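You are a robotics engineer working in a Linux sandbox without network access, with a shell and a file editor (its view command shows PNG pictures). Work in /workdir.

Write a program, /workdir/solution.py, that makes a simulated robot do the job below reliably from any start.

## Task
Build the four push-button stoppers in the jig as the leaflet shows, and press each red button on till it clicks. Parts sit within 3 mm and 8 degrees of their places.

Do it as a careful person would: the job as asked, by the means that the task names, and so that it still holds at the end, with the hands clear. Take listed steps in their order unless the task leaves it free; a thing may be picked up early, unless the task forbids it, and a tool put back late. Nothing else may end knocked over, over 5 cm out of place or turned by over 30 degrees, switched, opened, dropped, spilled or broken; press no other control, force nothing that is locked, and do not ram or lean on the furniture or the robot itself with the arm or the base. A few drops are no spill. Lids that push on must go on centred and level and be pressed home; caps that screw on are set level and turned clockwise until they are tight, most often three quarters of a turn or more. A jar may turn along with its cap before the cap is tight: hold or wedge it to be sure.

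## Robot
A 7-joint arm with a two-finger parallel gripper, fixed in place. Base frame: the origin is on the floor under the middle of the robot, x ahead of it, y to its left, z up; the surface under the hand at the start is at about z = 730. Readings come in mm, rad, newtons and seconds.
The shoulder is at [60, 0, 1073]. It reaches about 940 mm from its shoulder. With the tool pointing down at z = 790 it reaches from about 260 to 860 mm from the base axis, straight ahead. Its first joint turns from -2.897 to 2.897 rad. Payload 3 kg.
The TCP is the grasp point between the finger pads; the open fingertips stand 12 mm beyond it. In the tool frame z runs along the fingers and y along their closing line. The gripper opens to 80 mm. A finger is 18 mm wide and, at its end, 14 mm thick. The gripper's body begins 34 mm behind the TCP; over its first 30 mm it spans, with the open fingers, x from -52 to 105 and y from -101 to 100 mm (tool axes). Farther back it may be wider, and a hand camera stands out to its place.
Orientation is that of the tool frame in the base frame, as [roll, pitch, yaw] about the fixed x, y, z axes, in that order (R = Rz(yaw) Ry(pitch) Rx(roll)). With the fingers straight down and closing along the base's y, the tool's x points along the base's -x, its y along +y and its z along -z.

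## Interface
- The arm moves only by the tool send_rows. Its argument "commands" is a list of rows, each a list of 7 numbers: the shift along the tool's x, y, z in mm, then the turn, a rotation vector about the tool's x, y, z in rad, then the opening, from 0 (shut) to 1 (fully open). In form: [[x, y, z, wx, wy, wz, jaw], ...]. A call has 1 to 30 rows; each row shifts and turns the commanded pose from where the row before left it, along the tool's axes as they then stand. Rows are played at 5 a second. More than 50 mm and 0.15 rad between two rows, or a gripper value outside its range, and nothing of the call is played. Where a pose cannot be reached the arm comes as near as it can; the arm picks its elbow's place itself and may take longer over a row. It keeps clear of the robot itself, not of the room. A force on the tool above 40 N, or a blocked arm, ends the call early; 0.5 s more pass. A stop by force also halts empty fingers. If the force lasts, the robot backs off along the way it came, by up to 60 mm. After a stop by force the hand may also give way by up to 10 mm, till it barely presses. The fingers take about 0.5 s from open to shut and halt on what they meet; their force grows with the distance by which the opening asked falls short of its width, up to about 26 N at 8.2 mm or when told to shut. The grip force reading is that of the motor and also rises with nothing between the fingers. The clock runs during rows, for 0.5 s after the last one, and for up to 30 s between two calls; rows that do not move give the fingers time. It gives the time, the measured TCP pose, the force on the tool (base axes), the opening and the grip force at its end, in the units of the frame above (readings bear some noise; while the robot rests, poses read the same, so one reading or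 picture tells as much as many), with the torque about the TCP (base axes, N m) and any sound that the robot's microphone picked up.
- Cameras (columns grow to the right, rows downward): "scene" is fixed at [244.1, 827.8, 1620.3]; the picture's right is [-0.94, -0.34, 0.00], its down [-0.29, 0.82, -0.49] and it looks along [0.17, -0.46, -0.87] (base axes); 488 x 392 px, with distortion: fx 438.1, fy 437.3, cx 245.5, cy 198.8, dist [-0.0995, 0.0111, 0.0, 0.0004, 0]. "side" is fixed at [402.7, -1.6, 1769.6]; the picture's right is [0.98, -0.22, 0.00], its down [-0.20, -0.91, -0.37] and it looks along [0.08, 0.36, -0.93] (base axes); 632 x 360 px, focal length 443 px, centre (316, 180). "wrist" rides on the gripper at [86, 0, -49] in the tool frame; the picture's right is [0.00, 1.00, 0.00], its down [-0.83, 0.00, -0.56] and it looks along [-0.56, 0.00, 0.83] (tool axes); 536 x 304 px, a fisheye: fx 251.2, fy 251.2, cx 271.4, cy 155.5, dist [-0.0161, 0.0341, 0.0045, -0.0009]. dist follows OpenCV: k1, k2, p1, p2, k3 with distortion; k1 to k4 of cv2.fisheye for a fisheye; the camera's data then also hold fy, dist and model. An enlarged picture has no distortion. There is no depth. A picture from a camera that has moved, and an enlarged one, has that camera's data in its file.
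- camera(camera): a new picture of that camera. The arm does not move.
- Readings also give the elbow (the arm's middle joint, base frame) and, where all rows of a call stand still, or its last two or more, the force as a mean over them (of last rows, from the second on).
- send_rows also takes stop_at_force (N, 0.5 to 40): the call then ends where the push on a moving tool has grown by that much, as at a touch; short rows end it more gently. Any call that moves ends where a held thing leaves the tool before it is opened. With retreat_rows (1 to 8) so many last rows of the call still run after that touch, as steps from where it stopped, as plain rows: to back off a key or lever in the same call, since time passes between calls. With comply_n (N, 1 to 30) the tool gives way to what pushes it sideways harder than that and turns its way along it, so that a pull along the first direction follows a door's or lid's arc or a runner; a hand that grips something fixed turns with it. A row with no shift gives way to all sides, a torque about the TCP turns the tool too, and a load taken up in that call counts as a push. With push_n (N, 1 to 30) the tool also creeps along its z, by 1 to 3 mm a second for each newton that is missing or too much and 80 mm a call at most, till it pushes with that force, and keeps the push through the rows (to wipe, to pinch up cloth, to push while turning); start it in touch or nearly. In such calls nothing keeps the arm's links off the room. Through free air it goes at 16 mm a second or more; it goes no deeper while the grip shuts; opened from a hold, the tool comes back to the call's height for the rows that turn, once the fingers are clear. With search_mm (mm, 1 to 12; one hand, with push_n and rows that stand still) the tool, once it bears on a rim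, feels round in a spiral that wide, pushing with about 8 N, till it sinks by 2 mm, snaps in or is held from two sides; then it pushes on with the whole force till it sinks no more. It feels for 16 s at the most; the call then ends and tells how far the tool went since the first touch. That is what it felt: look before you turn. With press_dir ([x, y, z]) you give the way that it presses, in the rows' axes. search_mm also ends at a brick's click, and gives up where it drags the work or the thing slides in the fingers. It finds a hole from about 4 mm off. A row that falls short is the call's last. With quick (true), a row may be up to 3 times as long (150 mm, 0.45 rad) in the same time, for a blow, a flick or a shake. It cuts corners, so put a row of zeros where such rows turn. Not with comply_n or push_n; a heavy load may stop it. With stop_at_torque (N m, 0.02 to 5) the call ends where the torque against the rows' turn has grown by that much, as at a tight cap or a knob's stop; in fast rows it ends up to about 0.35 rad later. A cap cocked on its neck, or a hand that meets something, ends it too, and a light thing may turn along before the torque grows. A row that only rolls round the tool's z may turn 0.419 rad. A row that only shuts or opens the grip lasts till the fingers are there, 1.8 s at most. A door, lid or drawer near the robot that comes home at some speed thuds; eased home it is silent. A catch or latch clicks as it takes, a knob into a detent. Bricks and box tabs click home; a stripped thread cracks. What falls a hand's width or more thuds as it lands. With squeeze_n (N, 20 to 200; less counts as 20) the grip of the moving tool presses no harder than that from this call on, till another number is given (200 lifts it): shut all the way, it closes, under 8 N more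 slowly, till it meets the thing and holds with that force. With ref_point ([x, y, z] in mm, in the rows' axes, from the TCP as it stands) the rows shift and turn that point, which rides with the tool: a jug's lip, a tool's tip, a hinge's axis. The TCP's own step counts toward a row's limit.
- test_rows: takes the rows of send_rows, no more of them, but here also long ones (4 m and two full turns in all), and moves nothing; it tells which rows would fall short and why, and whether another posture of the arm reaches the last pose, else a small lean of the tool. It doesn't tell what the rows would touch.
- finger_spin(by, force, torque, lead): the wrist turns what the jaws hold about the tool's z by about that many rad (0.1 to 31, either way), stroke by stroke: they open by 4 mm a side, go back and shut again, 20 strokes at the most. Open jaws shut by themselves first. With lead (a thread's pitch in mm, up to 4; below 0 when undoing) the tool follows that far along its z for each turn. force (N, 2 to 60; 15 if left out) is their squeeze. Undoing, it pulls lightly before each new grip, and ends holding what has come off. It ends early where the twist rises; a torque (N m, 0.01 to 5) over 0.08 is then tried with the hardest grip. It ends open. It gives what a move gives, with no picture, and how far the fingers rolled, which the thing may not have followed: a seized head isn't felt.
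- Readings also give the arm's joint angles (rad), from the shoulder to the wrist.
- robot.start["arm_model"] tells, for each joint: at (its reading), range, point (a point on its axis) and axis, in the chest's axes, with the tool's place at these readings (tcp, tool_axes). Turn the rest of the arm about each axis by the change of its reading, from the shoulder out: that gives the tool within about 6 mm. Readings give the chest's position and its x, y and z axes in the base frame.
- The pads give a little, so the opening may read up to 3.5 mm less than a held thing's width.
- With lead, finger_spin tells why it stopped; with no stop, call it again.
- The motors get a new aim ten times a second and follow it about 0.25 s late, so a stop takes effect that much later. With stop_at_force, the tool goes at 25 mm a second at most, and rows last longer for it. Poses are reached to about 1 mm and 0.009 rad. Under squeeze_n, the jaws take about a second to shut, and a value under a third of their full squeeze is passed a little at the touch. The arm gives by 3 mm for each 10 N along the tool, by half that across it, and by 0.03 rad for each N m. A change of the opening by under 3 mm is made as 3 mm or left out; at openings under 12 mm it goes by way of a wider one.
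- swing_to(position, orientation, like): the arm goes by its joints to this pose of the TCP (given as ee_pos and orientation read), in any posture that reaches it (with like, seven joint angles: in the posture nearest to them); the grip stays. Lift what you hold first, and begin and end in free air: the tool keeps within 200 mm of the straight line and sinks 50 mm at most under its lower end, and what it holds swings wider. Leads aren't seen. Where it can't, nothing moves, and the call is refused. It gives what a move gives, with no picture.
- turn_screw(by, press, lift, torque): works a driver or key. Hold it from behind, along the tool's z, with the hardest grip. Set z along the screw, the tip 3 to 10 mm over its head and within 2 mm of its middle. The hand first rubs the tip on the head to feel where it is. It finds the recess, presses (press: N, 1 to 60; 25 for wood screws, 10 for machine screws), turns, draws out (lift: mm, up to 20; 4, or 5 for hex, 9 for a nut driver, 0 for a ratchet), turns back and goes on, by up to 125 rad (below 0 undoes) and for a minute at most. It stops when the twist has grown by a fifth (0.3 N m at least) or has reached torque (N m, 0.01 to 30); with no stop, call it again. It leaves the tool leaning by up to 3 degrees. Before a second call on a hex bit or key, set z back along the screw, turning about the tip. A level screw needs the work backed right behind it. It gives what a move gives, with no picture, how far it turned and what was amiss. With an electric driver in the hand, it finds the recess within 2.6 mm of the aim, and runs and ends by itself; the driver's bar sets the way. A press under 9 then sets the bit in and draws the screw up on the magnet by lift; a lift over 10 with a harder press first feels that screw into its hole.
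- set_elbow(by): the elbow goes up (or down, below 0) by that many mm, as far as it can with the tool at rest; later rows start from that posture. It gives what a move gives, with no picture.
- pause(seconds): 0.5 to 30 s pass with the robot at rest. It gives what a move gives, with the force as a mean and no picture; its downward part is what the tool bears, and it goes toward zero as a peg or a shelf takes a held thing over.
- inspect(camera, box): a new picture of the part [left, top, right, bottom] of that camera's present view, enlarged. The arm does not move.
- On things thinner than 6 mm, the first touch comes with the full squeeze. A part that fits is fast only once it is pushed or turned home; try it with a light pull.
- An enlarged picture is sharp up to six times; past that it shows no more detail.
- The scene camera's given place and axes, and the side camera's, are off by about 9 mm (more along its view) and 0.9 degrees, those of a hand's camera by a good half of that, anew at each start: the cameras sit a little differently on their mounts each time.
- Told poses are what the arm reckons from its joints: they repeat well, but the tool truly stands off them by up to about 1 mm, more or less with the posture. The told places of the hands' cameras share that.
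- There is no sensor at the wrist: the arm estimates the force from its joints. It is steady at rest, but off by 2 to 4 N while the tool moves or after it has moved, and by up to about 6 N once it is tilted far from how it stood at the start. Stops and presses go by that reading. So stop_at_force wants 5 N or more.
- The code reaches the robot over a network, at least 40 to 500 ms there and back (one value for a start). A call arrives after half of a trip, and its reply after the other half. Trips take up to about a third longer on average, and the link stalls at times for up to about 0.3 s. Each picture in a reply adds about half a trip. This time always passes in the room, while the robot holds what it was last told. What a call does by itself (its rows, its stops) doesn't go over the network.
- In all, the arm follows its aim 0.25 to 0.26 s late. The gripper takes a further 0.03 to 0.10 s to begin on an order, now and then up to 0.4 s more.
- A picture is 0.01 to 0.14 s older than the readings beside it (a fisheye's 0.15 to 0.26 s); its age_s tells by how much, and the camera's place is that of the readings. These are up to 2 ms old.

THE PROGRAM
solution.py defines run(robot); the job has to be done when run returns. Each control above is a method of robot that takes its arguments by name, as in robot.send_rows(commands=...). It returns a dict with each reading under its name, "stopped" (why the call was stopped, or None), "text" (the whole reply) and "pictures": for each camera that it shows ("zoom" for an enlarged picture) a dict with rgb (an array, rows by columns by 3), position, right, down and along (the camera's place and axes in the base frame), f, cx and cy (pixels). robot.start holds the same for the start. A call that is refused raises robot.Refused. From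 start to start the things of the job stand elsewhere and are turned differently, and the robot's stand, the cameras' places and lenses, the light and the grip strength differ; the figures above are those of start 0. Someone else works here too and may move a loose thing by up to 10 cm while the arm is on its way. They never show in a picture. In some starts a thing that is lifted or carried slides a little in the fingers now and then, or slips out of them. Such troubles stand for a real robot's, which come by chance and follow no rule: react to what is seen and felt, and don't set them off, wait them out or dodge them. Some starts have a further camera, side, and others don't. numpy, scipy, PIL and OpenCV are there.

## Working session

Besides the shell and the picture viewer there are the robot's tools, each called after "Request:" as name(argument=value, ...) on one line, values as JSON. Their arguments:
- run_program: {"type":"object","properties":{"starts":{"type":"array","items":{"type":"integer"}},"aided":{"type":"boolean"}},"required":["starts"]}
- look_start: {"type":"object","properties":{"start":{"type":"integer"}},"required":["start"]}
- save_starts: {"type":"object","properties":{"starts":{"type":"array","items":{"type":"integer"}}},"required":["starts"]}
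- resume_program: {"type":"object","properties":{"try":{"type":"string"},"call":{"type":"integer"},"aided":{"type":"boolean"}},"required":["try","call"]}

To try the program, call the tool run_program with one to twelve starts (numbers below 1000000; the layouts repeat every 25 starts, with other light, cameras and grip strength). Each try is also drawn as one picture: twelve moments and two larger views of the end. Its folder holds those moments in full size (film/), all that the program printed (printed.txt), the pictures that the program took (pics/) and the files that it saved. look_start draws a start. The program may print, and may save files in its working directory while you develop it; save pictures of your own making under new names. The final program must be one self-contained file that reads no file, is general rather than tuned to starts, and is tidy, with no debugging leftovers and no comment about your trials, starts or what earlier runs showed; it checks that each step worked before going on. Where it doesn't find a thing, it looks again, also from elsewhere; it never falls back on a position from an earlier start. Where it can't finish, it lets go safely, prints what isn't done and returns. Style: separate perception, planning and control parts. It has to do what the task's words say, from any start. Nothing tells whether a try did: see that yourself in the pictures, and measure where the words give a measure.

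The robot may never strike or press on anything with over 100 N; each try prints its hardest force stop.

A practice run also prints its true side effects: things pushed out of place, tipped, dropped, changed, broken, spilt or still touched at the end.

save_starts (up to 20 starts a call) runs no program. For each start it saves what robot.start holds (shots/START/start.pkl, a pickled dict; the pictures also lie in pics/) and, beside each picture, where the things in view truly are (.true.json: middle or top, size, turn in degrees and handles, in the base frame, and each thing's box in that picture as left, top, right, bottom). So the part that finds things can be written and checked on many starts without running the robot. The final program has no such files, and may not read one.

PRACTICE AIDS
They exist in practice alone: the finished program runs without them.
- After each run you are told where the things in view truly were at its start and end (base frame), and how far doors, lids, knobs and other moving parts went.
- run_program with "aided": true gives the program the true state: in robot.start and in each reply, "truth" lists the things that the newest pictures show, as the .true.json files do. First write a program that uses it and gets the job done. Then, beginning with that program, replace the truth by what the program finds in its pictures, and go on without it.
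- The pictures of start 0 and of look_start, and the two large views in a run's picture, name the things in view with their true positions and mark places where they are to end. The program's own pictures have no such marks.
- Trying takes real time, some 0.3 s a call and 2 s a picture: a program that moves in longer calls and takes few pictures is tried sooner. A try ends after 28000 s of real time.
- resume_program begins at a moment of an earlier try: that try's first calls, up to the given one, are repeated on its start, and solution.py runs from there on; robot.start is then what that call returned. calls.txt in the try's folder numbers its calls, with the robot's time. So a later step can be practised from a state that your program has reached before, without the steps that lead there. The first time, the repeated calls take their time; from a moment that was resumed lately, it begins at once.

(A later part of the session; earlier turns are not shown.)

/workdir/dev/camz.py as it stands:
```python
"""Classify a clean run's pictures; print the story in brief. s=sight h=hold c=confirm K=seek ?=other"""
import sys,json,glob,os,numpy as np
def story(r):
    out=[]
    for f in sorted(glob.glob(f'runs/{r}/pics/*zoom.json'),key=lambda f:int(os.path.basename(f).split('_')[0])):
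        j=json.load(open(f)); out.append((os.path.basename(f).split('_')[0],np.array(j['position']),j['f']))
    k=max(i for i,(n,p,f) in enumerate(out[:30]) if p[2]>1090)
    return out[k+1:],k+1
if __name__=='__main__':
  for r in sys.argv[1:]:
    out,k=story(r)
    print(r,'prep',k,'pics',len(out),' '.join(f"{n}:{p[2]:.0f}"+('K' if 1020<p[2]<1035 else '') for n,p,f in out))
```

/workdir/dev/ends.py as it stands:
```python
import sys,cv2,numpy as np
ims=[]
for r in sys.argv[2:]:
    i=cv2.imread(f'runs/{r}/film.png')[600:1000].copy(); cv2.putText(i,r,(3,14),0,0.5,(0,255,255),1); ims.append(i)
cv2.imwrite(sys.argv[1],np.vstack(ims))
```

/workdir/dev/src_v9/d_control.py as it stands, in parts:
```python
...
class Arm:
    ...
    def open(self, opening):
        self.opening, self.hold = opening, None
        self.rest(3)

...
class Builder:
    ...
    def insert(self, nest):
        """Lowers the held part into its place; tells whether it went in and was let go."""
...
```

Request:
run_program(starts=[20,21,22,23,24])

```text
start 20: the program ran to its end; ended at 1130 s after 649 calls; force stops 0; side effects: none; picture: runs/039_start20/film.png
truly, at the start (base frame, mm): valve stem middle [211.0, 579.0, 758.0], turned 7.0 degrees; valve seal middle [518.0, 581.0, 734.0], turned -113.0 degrees; cream stopper body middle [874.0, 262.0, 749.0], turned -163.0 degrees; button spring middle [452.0, 592.0, 737.0], turned -155.0 degrees; valve stem middle [401.0, 398.0, 758.0], turned -59.0 degrees; valve seal middle [295.0, 451.0, 734.0], turned -39.0 degrees; black stopper body middle [774.0, 116.0, 749.0], turned -13.0 degrees; button spring middle [355.0, 596.0, 737.0], turned -13.0 degrees; valve stem middle [385.0, 659.0, 758.0], turned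 178.0 degrees; valve seal middle [326.0, 527.0, 734.0], turned -67.0 degrees; black stopper body middle [530.0, 201.0, 749.0], turned -88.0 degrees; button spring middle [732.0, 236.0, 737.0], turned 55.0 degrees; valve stem middle [471.0, 377.0, 758.0], turned 63.0 degrees; valve seal middle [378.0, 486.0, 734.0], turned -163.0 degrees; cream stopper body middle [811.0, 203.0, 749.0], turned 35.0 degrees; button spring middle [735.0, 53.0, 737.0], turned -102.0 degrees
truly, at the end (base frame, mm): valve stem middle [667.0, 321.0, 768.0], turned 13.0 degrees; valve seal middle [509.0, 478.0, 749.0], turned -115.0 degrees; cream stopper body middle [667.0, 320.0, 772.0], turned -171.0 degrees; button spring middle [509.0, 478.0, 782.0], turned -161.0 degrees; valve stem middle [562.0, 426.0, 768.0], turned -91.0 degrees; valve seal middle [666.0, 321.0, 749.0], turned -39.0 degrees; black stopper body middle [613.0, 373.0, 772.0], turned -13.0 degrees; button spring middle [614.0, 374.0, 782.0], turned -16.0 degrees; valve stem middle [614.0, 373.0, 768.0], turned 174.0 degrees; valve seal middle [614.0, 373.0, 749.0], turned -76.0 degrees; black stopper body middle [561.0, 426.0, 772.0], turned 91.0 degrees; button spring middle [561.0, 426.0, 782.0], turned 24.0 degrees; valve stem middle [508.0, 478.0, 768.0], turned 60.0 degrees; valve seal middle [562.0, 426.0, 749.0], turned -159.0 degrees; cream stopper body middle [508.0, 478.0, 772.0], turned 40.0 degrees; button spring middle [667.0, 320.0, 782.0], turned -105.0 degrees
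All four stoppers are built and their buttons clicked.

start 21: the program ran to its end; ended at 928 s after 526 calls; force stops 0; side effects: none; picture: runs/039_start21/film.png
truly, at the start (base frame, mm): valve stem middle [353.0, 517.0, 758.0], turned -39.0 degrees; valve seal middle [94.0, 460.0, 734.0], turned 166.0 degrees; cream stopper body middle [674.0, -75.0, 749.0], turned -84.0 degrees; button spring middle [141.0, 435.0, 737.0], turned -4.0 degrees; valve stem middle [596.0, 367.0, 758.0], turned 139.0 degrees; valve seal middle [334.0, 643.0, 734.0], turned -52.0 degrees; black stopper body middle [794.0, 176.0, 749.0], turned 108.0 degrees; button spring middle [489.0, 167.0, 737.0], turned 110.0 degrees; valve stem middle [377.0, 296.0, 758.0], turned 92.0 degrees; valve seal middle [294.0, 343.0, 734.0], turned -30.0 degrees; black stopper body middle [782.0, 311.0, 749.0], turned -78.0 degrees; button spring middle [315.0, 272.0, 737.0], turned -123.0 degrees; valve stem middle [494.0, 239.0, 758.0], turned -39.0 degrees; valve seal middle [371.0, 201.0, 734.0], turned 93.0 degrees; cream stopper body middle [674.0, 327.0, 749.0], turned 167.0 degrees; button spring middle [520.0, 420.0, 737.0], turned -47.0 degrees
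truly, at the end (base frame, mm): valve stem middle [597.0, 250.0, 768.0], turned -39.0 degrees; valve seal middle [597.0, 249.0, 749.0], turned 169.0 degrees; cream stopper body middle [597.0, 249.0, 772.0], turned -17.0 degrees; button spring middle [545.0, 302.0, 782.0], turned -3.0 degrees; valve stem middle [544.0, 302.0, 768.0], turned 130.0 degrees; valve seal middle [544.0, 302.0, 749.0], turned -79.0 degrees; black stopper body middle [544.0, 303.0, 772.0], turned 105.0 degrees; valve stem middle [437.0, 409.0, 768.0], turned 89.0 degrees; valve seal middle [437.0, 409.0, 749.0], turned -26.0 degrees; black stopper body middle [490.0, 356.0, 772.0], turned -82.0 degrees; valve stem middle [490.0, 356.0, 768.0], turned -38.0 degrees; valve seal middle [490.0, 355.0, 749.0], turned 90.0 degrees; cream stopper body middle [437.0, 409.0, 772.0], turned 169.0 degrees; button spring middle [597.0, 250.0, 782.0], turned 141.0 degrees; push button middle [544.0, 302.0, 798.0], turned -155.0 degrees; push button middle [437.0, 409.0, 798.0], turned 39.0 degrees
All four stoppers are built and their buttons clicked.

start 22: the program ran to its end; ended at 827 s after 454 calls; force stops 0; side effects: none; picture: runs/039_start22/film.png
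truly, at the start (base frame, mm): valve stem middle [309.0, 353.0, 758.0], turned 112.0 degrees; valve seal middle [116.0, 565.0, 734.0], turned -114.0 degrees; cream stopper body middle [818.0, 156.0, 749.0], turned 35.0 degrees; button spring middle [398.0, 223.0, 737.0], turned -160.0 degrees; valve stem middle [334.0, 542.0, 758.0], turned 106.0 degrees; valve seal middle [345.0, 681.0, 734.0], turned 73.0 degrees; black stopper body middle [595.0, 77.0, 749.0], turned 149.0 degrees; button spring middle [465.0, 210.0, 737.0], turned 144.0 degrees; valve stem middle [248.0, 496.0, 758.0], turned 95.0 degrees; valve seal middle [340.0, 262.0, 734.0], turned 130.0 degrees; black stopper body middle [406.0, 327.0, 749.0], turned -126.0 degrees; button spring middle [539.0, 21.0, 737.0], turned -19.0 degrees; valve stem middle [199.0, 448.0, 758.0], turned -104.0 degrees; valve seal middle [374.0, 582.0, 734.0], turned -140.0 degrees; cream stopper body middle [491.0, 162.0, 749.0], turned -144.0 degrees; button spring middle [712.0, 73.0, 737.0], turned 5.0 degrees
truly, at the end (base frame, mm): valve stem middle [456.0, 391.0, 768.0], turned 106.0 degrees; valve seal middle [561.0, 284.0, 749.0], turned -119.0 degrees; cream stopper body middle [561.0, 285.0, 772.0], turned 93.0 degrees; button spring middle [403.0, 444.0, 782.0], turned -164.0 degrees; valve stem middle [402.0, 443.0, 768.0], turned 103.0 degrees; valve seal middle [508.0, 338.0, 749.0], turned 77.0 degrees; black stopper body middle [507.0, 338.0, 772.0], turned 151.0 degrees; button spring middle [456.0, 392.0, 782.0], turned 147.0 degrees; valve stem middle [508.0, 338.0, 768.0], turned 96.0 degrees; valve seal middle [455.0, 391.0, 749.0], turned 125.0 degrees; black stopper body middle [456.0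, 391.0, 772.0], turned -121.0 degrees; valve stem middle [561.0, 284.0, 768.0], turned -108.0 degrees; valve seal middle [402.0, 443.0, 749.0], turned -142.0 degrees; cream stopper body middle [403.0, 443.0, 772.0], turned -154.0 degrees; button spring middle [562.0, 284.0, 782.0], turned 49.0 degrees; push button middle [456.0, 391.0, 798.0], turned -71.0 degrees
All four stoppers are built and their buttons clicked.

start 23: the program ran to its end; ended at 1004 s after 538 calls; force stops 0; side effects: none; picture: runs/039_start23/film.png
truly, at the start (base frame, mm): valve stem middle [175.0, 502.0, 758.0], turned 49.0 degrees; valve seal middle [460.0, 261.0, 734.0], turned -123.0 degrees; cream stopper body middle [527.0, 28.0, 749.0], turned 23.0 degrees; button spring middle [436.0, 115.0, 737.0], turned -146.0 degrees; valve stem middle [356.0, 582.0, 758.0], turned -60.0 degrees; valve seal middle [369.0, 330.0, 734.0], turned 159.0 degrees; black stopper body middle [504.0, 155.0, 749.0], turned 80.0 degrees; button spring middle [420.0, 190.0, 737.0], turned -40.0 degrees; valve stem middle [428.0, 531.0, 758.0], turned -114.0 degrees; valve seal middle [571.0, 414.0, 734.0], turned -49.0 degrees; black stopper body middle [823.0, 260.0, 749.0], turned -123.0 degrees; button spring middle [596.0, 81.0, 737.0], turned 5.0 degrees; valve stem middle [628.0, 364.0, 758.0], turned 65.0 degrees; valve seal middle [295.0, 351.0, 734.0], turned -89.0 degrees; cream stopper body middle [863.0, 129.0, 749.0], turned 41.0 degrees; button spring middle [217.0, 451.0, 737.0], turned 0.0 degrees
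truly, at the end (base frame, mm): valve stem middle [597.0, 249.0, 768.0], turned 52.0 degrees; valve seal middle [491.0, 356.0, 749.0], turned -96.0 degrees; cream stopper body middle [438.0, 409.0, 772.0], turned 20.0 degrees; button spring middle [491.0, 356.0, 782.0], turned -144.0 degrees; valve stem middle [544.0, 302.0, 768.0], turned -63.0 degrees; valve seal middle [437.0, 409.0, 749.0], turned 162.0 degrees; black stopper body middle [490.0, 356.0, 772.0], turned 81.0 degrees; button spring middle [438.0, 408.0, 782.0], turned -36.0 degrees; valve stem middle [438.0, 409.0, 768.0], turned -110.0 degrees; valve seal middle [544.0, 301.0, 749.0], turned -78.0 degrees; black stopper body middle [544.0, 302.0, 772.0], turned -131.0 degrees; button spring middle [544.0, 302.0, 782.0], turned 6.0 degrees; valve stem middle [491.0, 356.0, 768.0], turned 63.0 degrees; valve seal middle [598.0, 249.0, 749.0], turned -83.0 degrees; cream stopper body middle [597.0, 248.0, 772.0], turned 42.0 degrees; button spring middle [598.0, 249.0, 782.0], turned 0.0 degrees
All four stoppers are built and their buttons clicked.

start 24: the program ran to its end; ended at 803 s after 491 calls; force stops 0; side effects: none; picture: runs/039_start24/film.png
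truly, at the start (base frame, mm): valve stem middle [364.0, 452.0, 758.0], turned 107.0 degrees; valve seal middle [507.0, 406.0, 734.0], turned 88.0 degrees; cream stopper body middle [348.0, 251.0, 749.0], turned -87.0 degrees; button spring middle [537.0, 359.0, 737.0], turned -169.0 degrees; valve stem middle [477.0, 457.0, 758.0], turned 49.0 degrees; valve seal middle [206.0, 429.0, 734.0], turned -72.0 degrees; black stopper body middle [612.0, -3.0, 749.0], turned 151.0 degrees; button spring middle [492.0, -9.0, 737.0], turned -151.0 degrees; valve stem middle [308.0, 399.0, 758.0], turned 130.0 degrees; valve seal middle [264.0, 292.0, 734.0], turned -42.0 degrees; black stopper body middle [727.0, 148.0, 749.0], turned 174.0 degrees; button spring middle [234.0, 348.0, 737.0], turned -97.0 degrees; valve stem middle [309.0, 648.0, 758.0], turned 162.0 degrees; valve seal middle [459.0, 27.0, 734.0], turned 132.0 degrees; cream stopper body middle [612.0, 291.0, 749.0], turned 94.0 degrees; button spring middle [731.0, -111.0, 737.0], turned -75.0 degrees
truly, at the end (base frame, mm): valve stem middle [438.0, 338.0, 768.0], turned 110.0 degrees; valve seal middle [438.0, 337.0, 749.0], turned 65.0 degrees; cream stopper body middle [438.0, 338.0, 772.0], turned -88.0 degrees; valve stem middle [491.0, 284.0, 768.0], turned 44.0 degrees; valve seal middle [597.0, 178.0, 749.0], turned -75.0 degrees; black stopper body middle [543.0, 231.0, 772.0], turned 141.0 degrees; valve stem middle [543.0, 231.0, 768.0], turned 131.0 degrees; black stopper body middle [491.0, 284.0, 772.0], turned 172.0 degrees; valve stem middle [597.0, 178.0, 768.0], turned 150.0 degrees; valve seal middle [543.0, 231.0, 749.0], turned 99.0 degrees; cream stopper body middle [596.0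, 178.0, 772.0], turned 97.0 degrees; button spring middle [597.0, 178.0, 782.0], turned -26.0 degrees; push button middle [438.0, 338.0, 798.0], turned 105.0 degrees; push button middle [543.0, 231.0, 798.0], turned -48.0 degrees; push button middle [491.0, 284.0, 798.0], turned -121.0 degrees; push button middle [597.0, 178.0, 798.0], turned 179.0 degrees
All four stoppers are built and their buttons clicked.
```

```bash
cd /workdir; R="039_start20 039_start21 039_start22 039_start23 039_start24"; python3 dev/ends.py /tmp/ends.png $R; python3 dev/camz.py $R
```

```text
039_start20 prep 16 pics 86 055:891 068:853 080:881 083:891 089:1029K 093:906 097:906 100:892 112:852 123:881 126:891 137:852 148:881 150:892 161:852 172:880 174:867 183:875 195:880 197:867 206:875 217:881 220:867 229:875 236:881 238:868 247:874 258:881 260:882 269:891 279:881 281:883 293:881 295:882 298:1029K 302:892 305:893 337:819 355:929 369:905 372:905 379:854 393:934 405:900 408:900 411:883 422:891 429:881 431:883 440:892 450:881 460:914 467:914 479:899 482:900 485:883 496:890 506:881 508:867 520:875 530:881 532:867 544:875 554:880 556:868 564:876 574:881 577:868 585:876 595:881 597:870 609:879 620:881 622:871 630:879 641:882 644:870 655:879 664:882 666:882 675:881 683:888 686:888 688:870 696:878 704:881
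039_start21 prep 16 pics 72 057:890 072:852 080:881 082:891 085:1027K 089:908 092:907 095:891 104:851 112:882 115:890 124:851 135:881 137:891 148:852 159:881 161:867 170:875 179:880 181:868 191:875 199:881 201:867 207:1028K 210:883 213:884 216:868 227:874 237:881 240:866 253:873 262:880 264:883 274:890 285:881 287:883 295:890 306:881 308:883 320:891 330:880 337:883 347:890 356:881 358:869 368:876 379:881 381:867 393:876 403:881 405:869 417:875 427:881 434:856 443:856 450:886 457:885 465:867 473:875 483:882 490:871 498:879 509:880 512:870 522:878 531:881 533:871 543:878 554:880 556:872 563:879 575:881
039_start22 prep 16 pics 64 055:892 067:852 079:881 081:890 092:852 101:881 104:892 118:850 129:881 131:891 141:853 149:881 151:866 161:874 172:881 174:866 183:875 194:881 197:867 206:874 213:881 216:867 228:874 235:882 237:883 246:891 256:881 258:882 260:1028K 264:898 267:897 270:884 280:890 289:881 291:883 302:890 312:881 314:883 324:891 335:881 337:867 346:876 357:881 359:867 368:876 375:881 377:868 388:875 398:881 400:868 409:876 419:881 421:871 430:877 441:881 443:871 452:879 463:881 465:871 475:879 486:880 488:870 497:878 506:881
039_start23 prep 16 pics 76 063:892 075:852 087:881 089:890 101:853 109:882 112:891 125:852 136:882 139:891 153:852 161:881 163:868 172:875 181:882 184:867 189:1028K 193:884 196:883 199:867 208:875 218:881 221:867 230:875 240:881 243:866 251:874 262:881 264:883 273:892 284:881 286:884 295:892 305:881 307:894 317:896 329:898 332:898 335:884 343:890 354:881 360:870 371:871 378:854 381:898 384:883 392:891 403:881 405:867 413:876 423:881 426:868 435:876 444:882 446:867 455:875 464:881 466:866 476:875 486:881 488:871 499:879 510:881 512:872 520:1028K 523:888 527:888 529:870 540:879 552:880 554:871 563:878 571:880 574:871 582:878 593:881
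039_start24 prep 16 pics 68 061:890 071:1029K 075:907 079:908 082:891 092:852 104:882 106:891 116:852 127:881 129:891 139:852 150:882 152:889 163:852 174:881 176:867 188:876 197:881 199:867 212:876 223:881 225:867 234:875 241:882 243:867 255:876 264:882 266:882 276:891 285:881 287:882 298:892 307:881 309:882 318:891 326:881 328:884 338:891 349:881 351:867 361:876 371:882 373:867 382:876 391:881 393:868 402:876 412:881 418:855 426:856 433:842 436:886 439:868 447:875 457:881 459:870 468:879 479:881 481:870 490:879 499:881 501:871 509:879 519:881 521:871 529:878 541:881
```

View /tmp/ends.png

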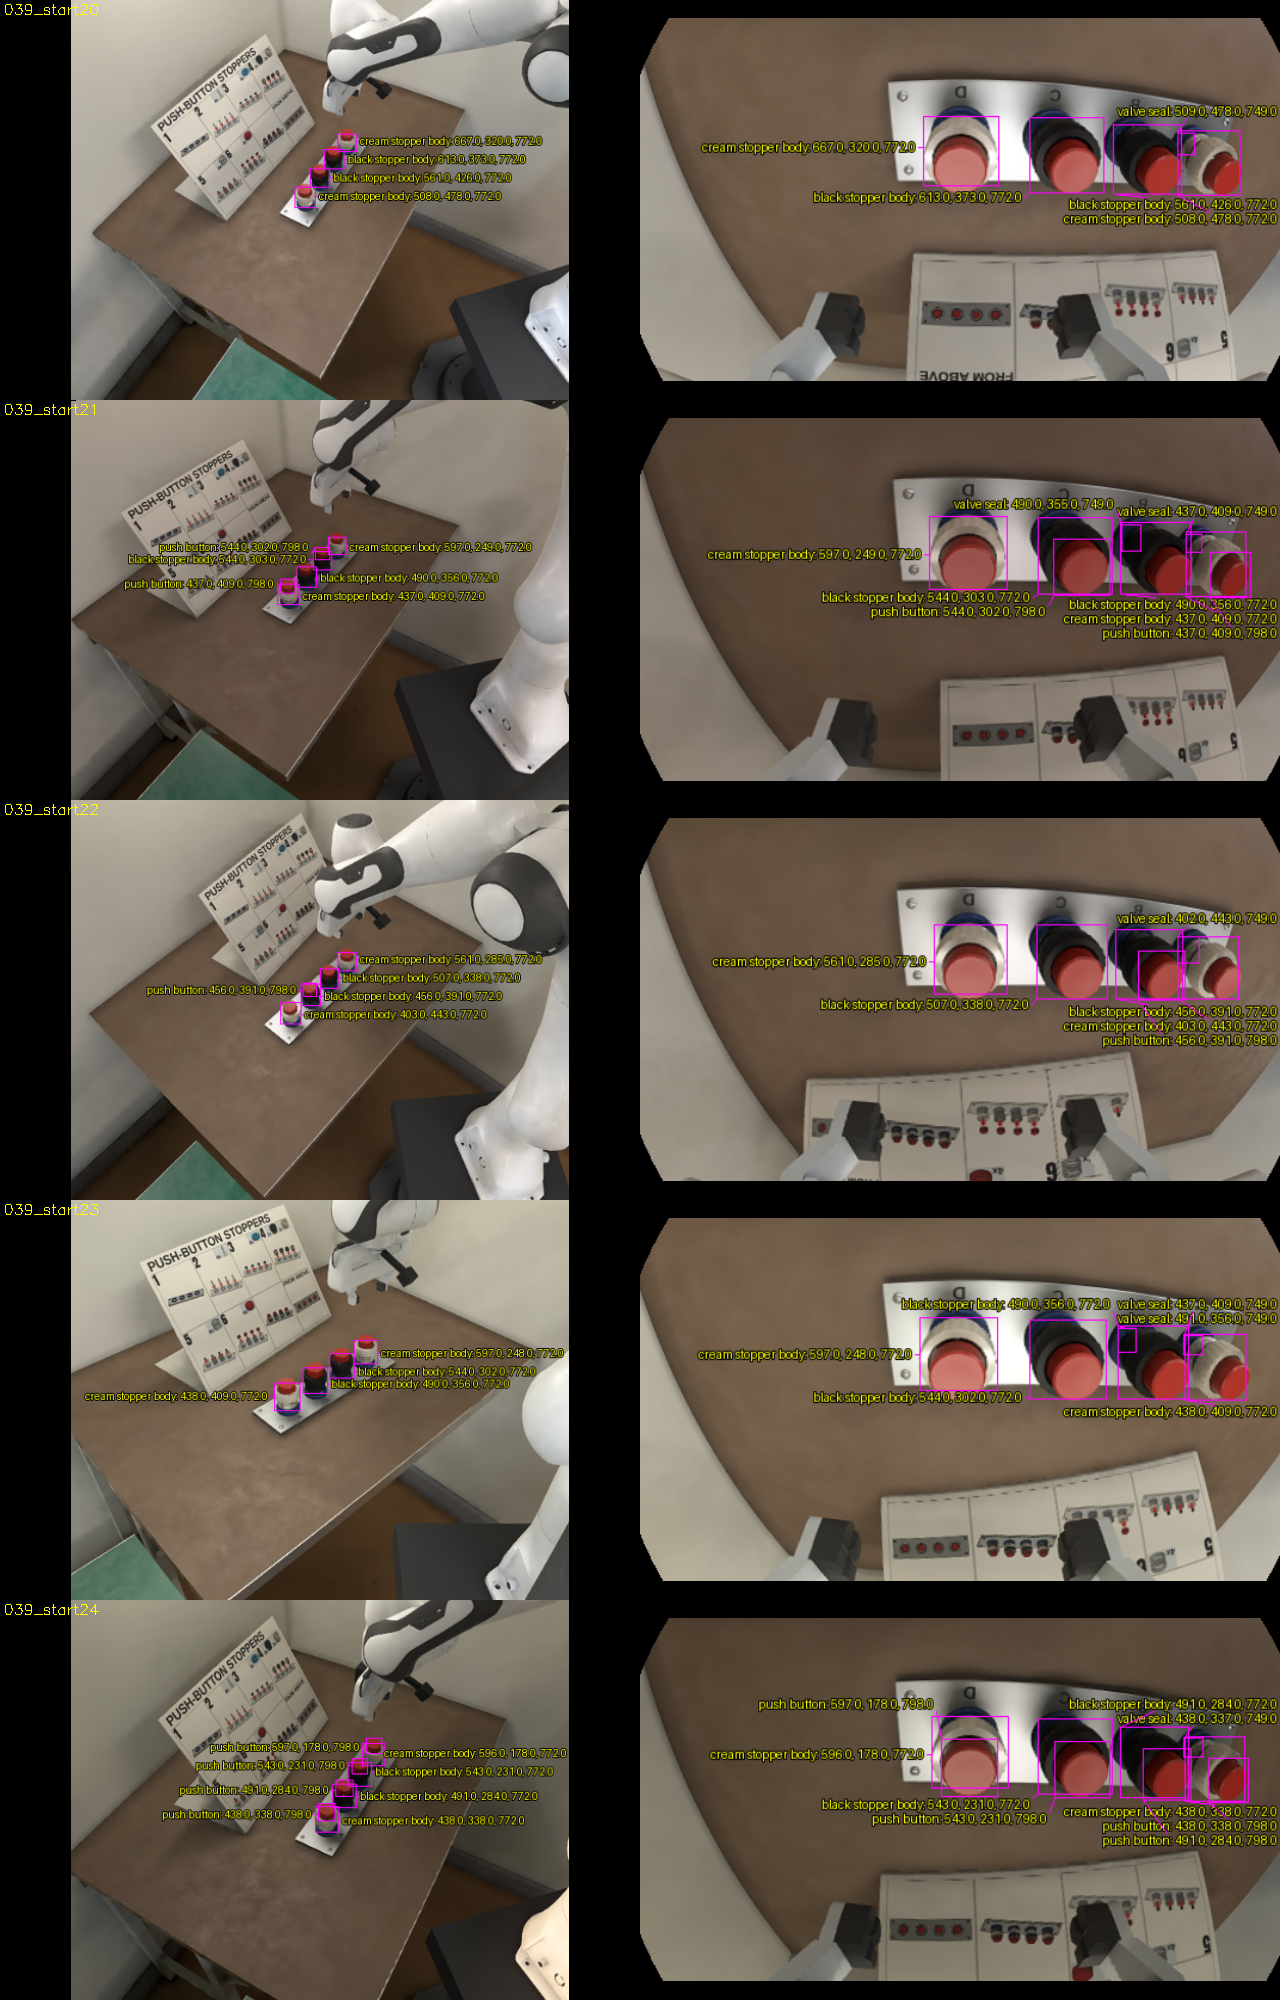

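```bash
cd /workdir; cat > /tmp/k.py <<'EOF'
import sys; sys.path.insert(0,'dev')
from camz import story
import glob,os,numpy as np,cv2
runs=sorted(os.path.basename(p) for p in glob.glob('runs/037_*')+glob.glob('runs/039_*'))
rows=[]; K=[]
def tile(r,n,s=150,t=''):
    im=cv2.imread(f'runs/{r}/pics/{n}_zoom.png'); h,w=im.shape[:2]; k=s/max(h,w); im=cv2.resize(im,None,fx=k,fy=k,interpolation=cv2.INTER_AREA)
    o=np.zeros((s,s,3),np.uint8); o[:im.shape[0],:im.shape[1]]=im[:s,:s]; cv2.putText(o,f'{r[9:]}:{n}{t}',(2,12),0,0.42,(0,255,255),1); return o
for r in runs:
    out,k=story(r); calls=[l.split() for l in open(f'runs/{r}/calls.txt') if l.strip()]
    insp=[i for i,c in enumerate(calls) if c[-1]=='inspect'][k:]
    conf=[i for i in range(1,len(out)) if 879.5<out[i][1][2]<883 and np.linalg.norm((out[i][1]-out[i-1][1])[:2])<4 and insp[i]-insp[i-1]>4]
    print(r,'confirm pictures',len(conf))
    rows.append(np.hstack([tile(r,out[i][0]) for i in conf[4:8]+conf[-8:-4]]))
    for i,(n,p,f) in enumerate(out):
        if 1020<p[2]<1035:
            a,b=insp[i-1],insp[i]; d=np.diff([float(c[1]) for c in calls[a:b+1]]).round(1)
            print('   K',n,'calls between',b-a-1,d.tolist()); K.append(np.vstack([tile(r,out[i-1][0],170,' before'),tile(r,out[i+1][0],170,' after')]))
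cv2.imwrite('/tmp/conf.png',np.vstack(rows)); cv2.imwrite('/tmp/K.png',np.hstack(K))
EOF
python3 /tmp/k.py
```

```text
037_start200 confirm pictures 20
037_start230 confirm pictures 20
037_start309 confirm pictures 20
037_start411 confirm pictures 20
037_start502 confirm pictures 20
   K 095 calls between 8 [1.5, 3.8, 1.0, 1.0, 1.9, 1.4, 1.2, 1.4, 0.1]
   K 452 calls between 4 [1.2, 3.8, 1.2, 1.8, 0.1]
   K 507 calls between 13 [1.5, 3.8, 0.9, 1.0, 2.0, 1.4, 1.4, 1.0, 1.6, 1.2, 1.0, 1.0, 1.1, 0.1]
039_start20 confirm pictures 20
   K 089 calls between 4 [1.7, 3.8, 1.3, 1.5, 0.1]
   K 298 calls between 1 [2.2, 0.1]
039_start21 confirm pictures 20
   K 085 calls between 1 [2.2, 0.2]
   K 207 calls between 4 [1.4, 3.9, 1.3, 1.9, 0.2]
039_start22 confirm pictures 20
   K 260 calls between 1 [2.3, 0.3]
039_start23 confirm pictures 20
   K 189 calls between 4 [1.9, 4.0, 1.5, 1.8, 0.3]
   K 520 calls between 7 [1.6, 4.0, 1.2, 2.8, 1.8, 1.4, 1.8, 0.3]
039_start24 confirm pictures 20
   K 071 calls between 7 [1.7, 3.8, 1.0, 2.1, 1.4, 1.2, 1.7, 0.1]
```

View /tmp/conf.png

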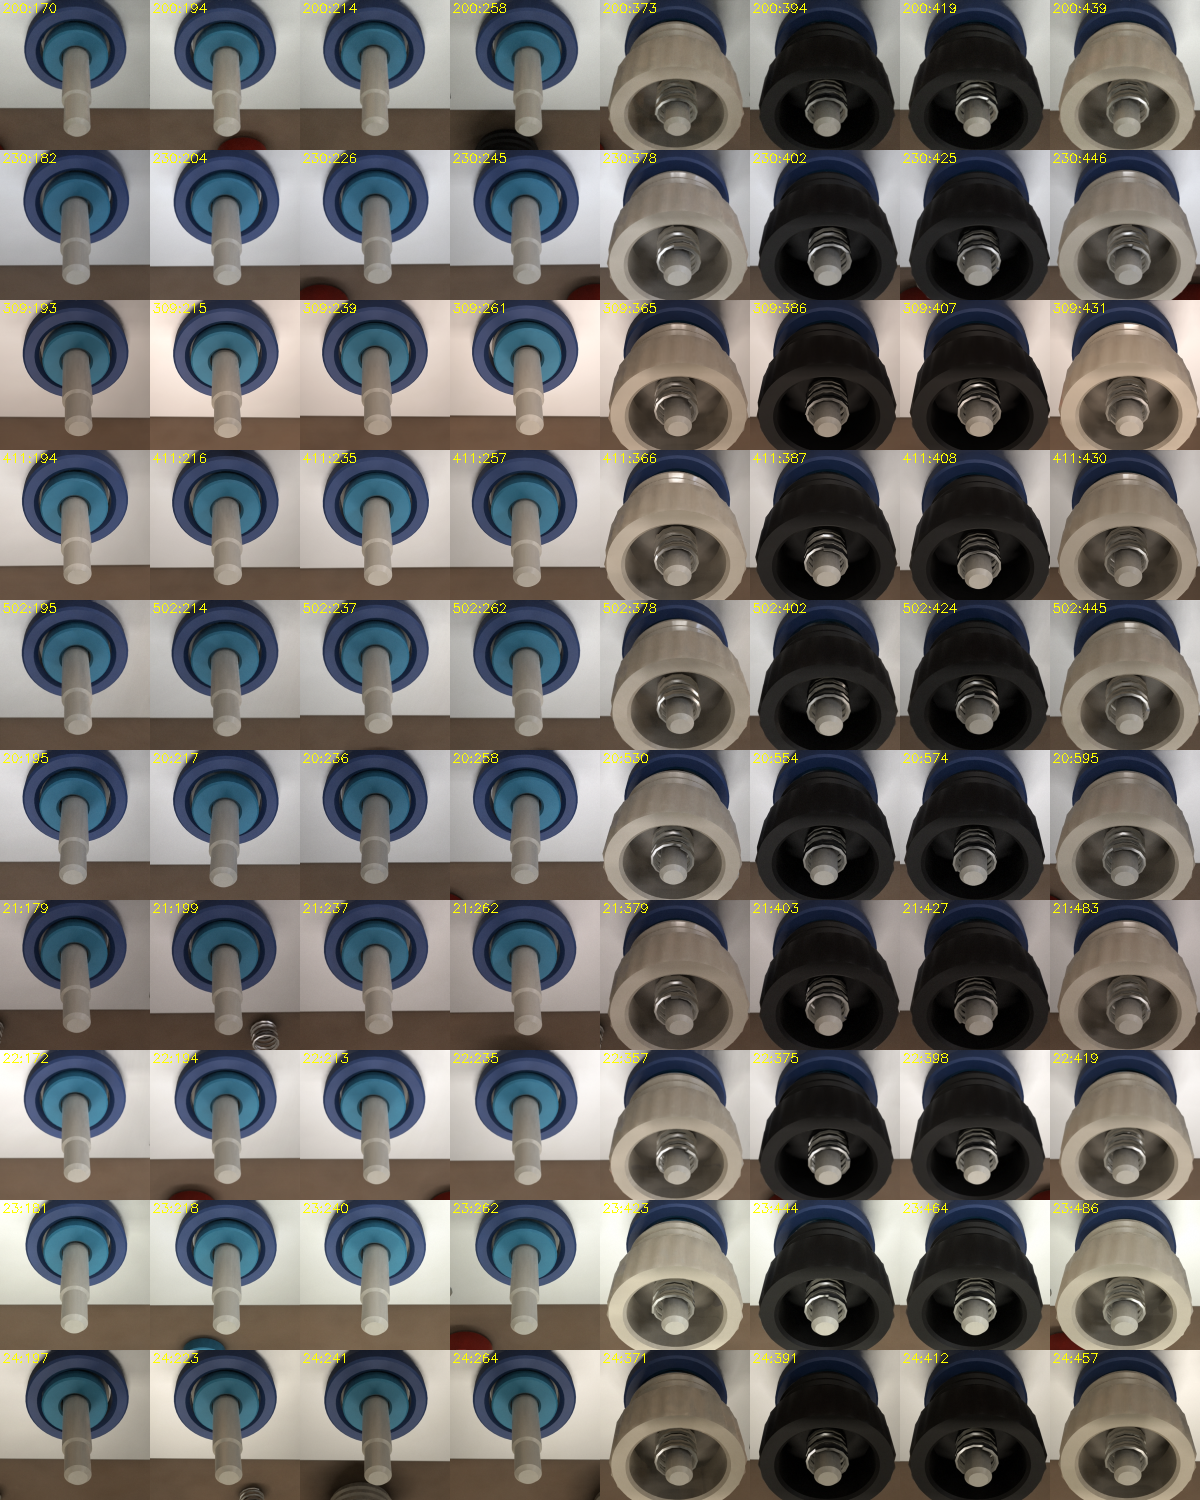

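View /tmp/K.png

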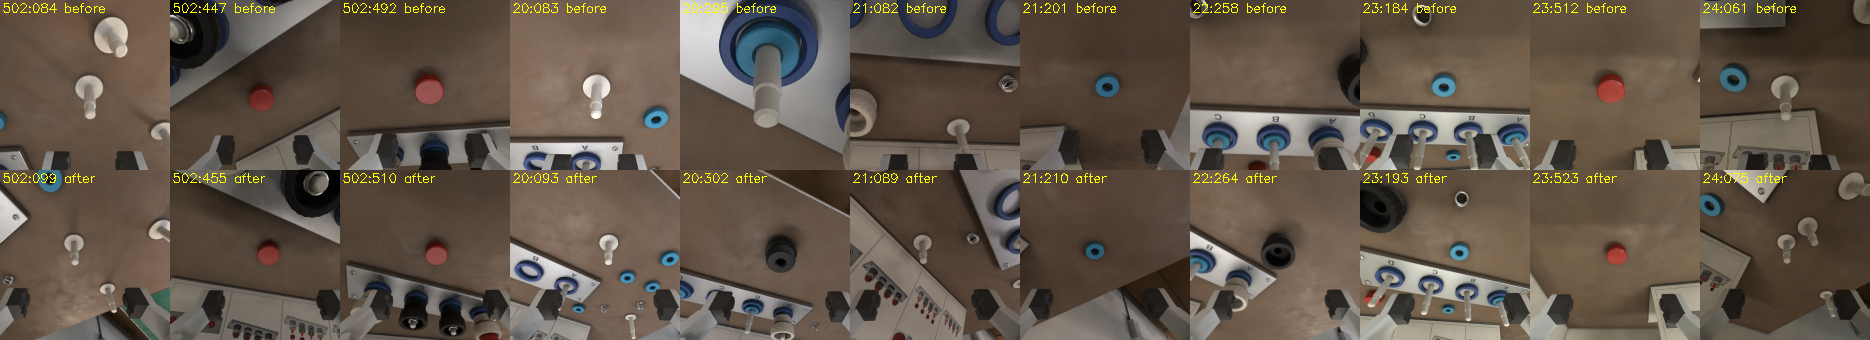

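```bash
cd /workdir; for r in runs/037_* runs/039_*; do cmp -s solution.py $r/solution.py && echo -n "same " ; cat $r/printed.txt; done; grep -c "" solution.py; grep -n "_log\|pickle\|imwrite\|truth" solution.py
```

```text
same All four stoppers are built and their buttons clicked.
same All four stoppers are built and their buttons clicked.
same All four stoppers are built and their buttons clicked.
same All four stoppers are built and their buttons clicked.
same All four stoppers are built and their buttons clicked.
same All four stoppers are built and their buttons clicked.
same All four stoppers are built and their buttons clicked.
same All four stoppers are built and their buttons clicked.
same All four stoppers are built and their buttons clicked.
same All four stoppers are built and their buttons clicked.
1912
```

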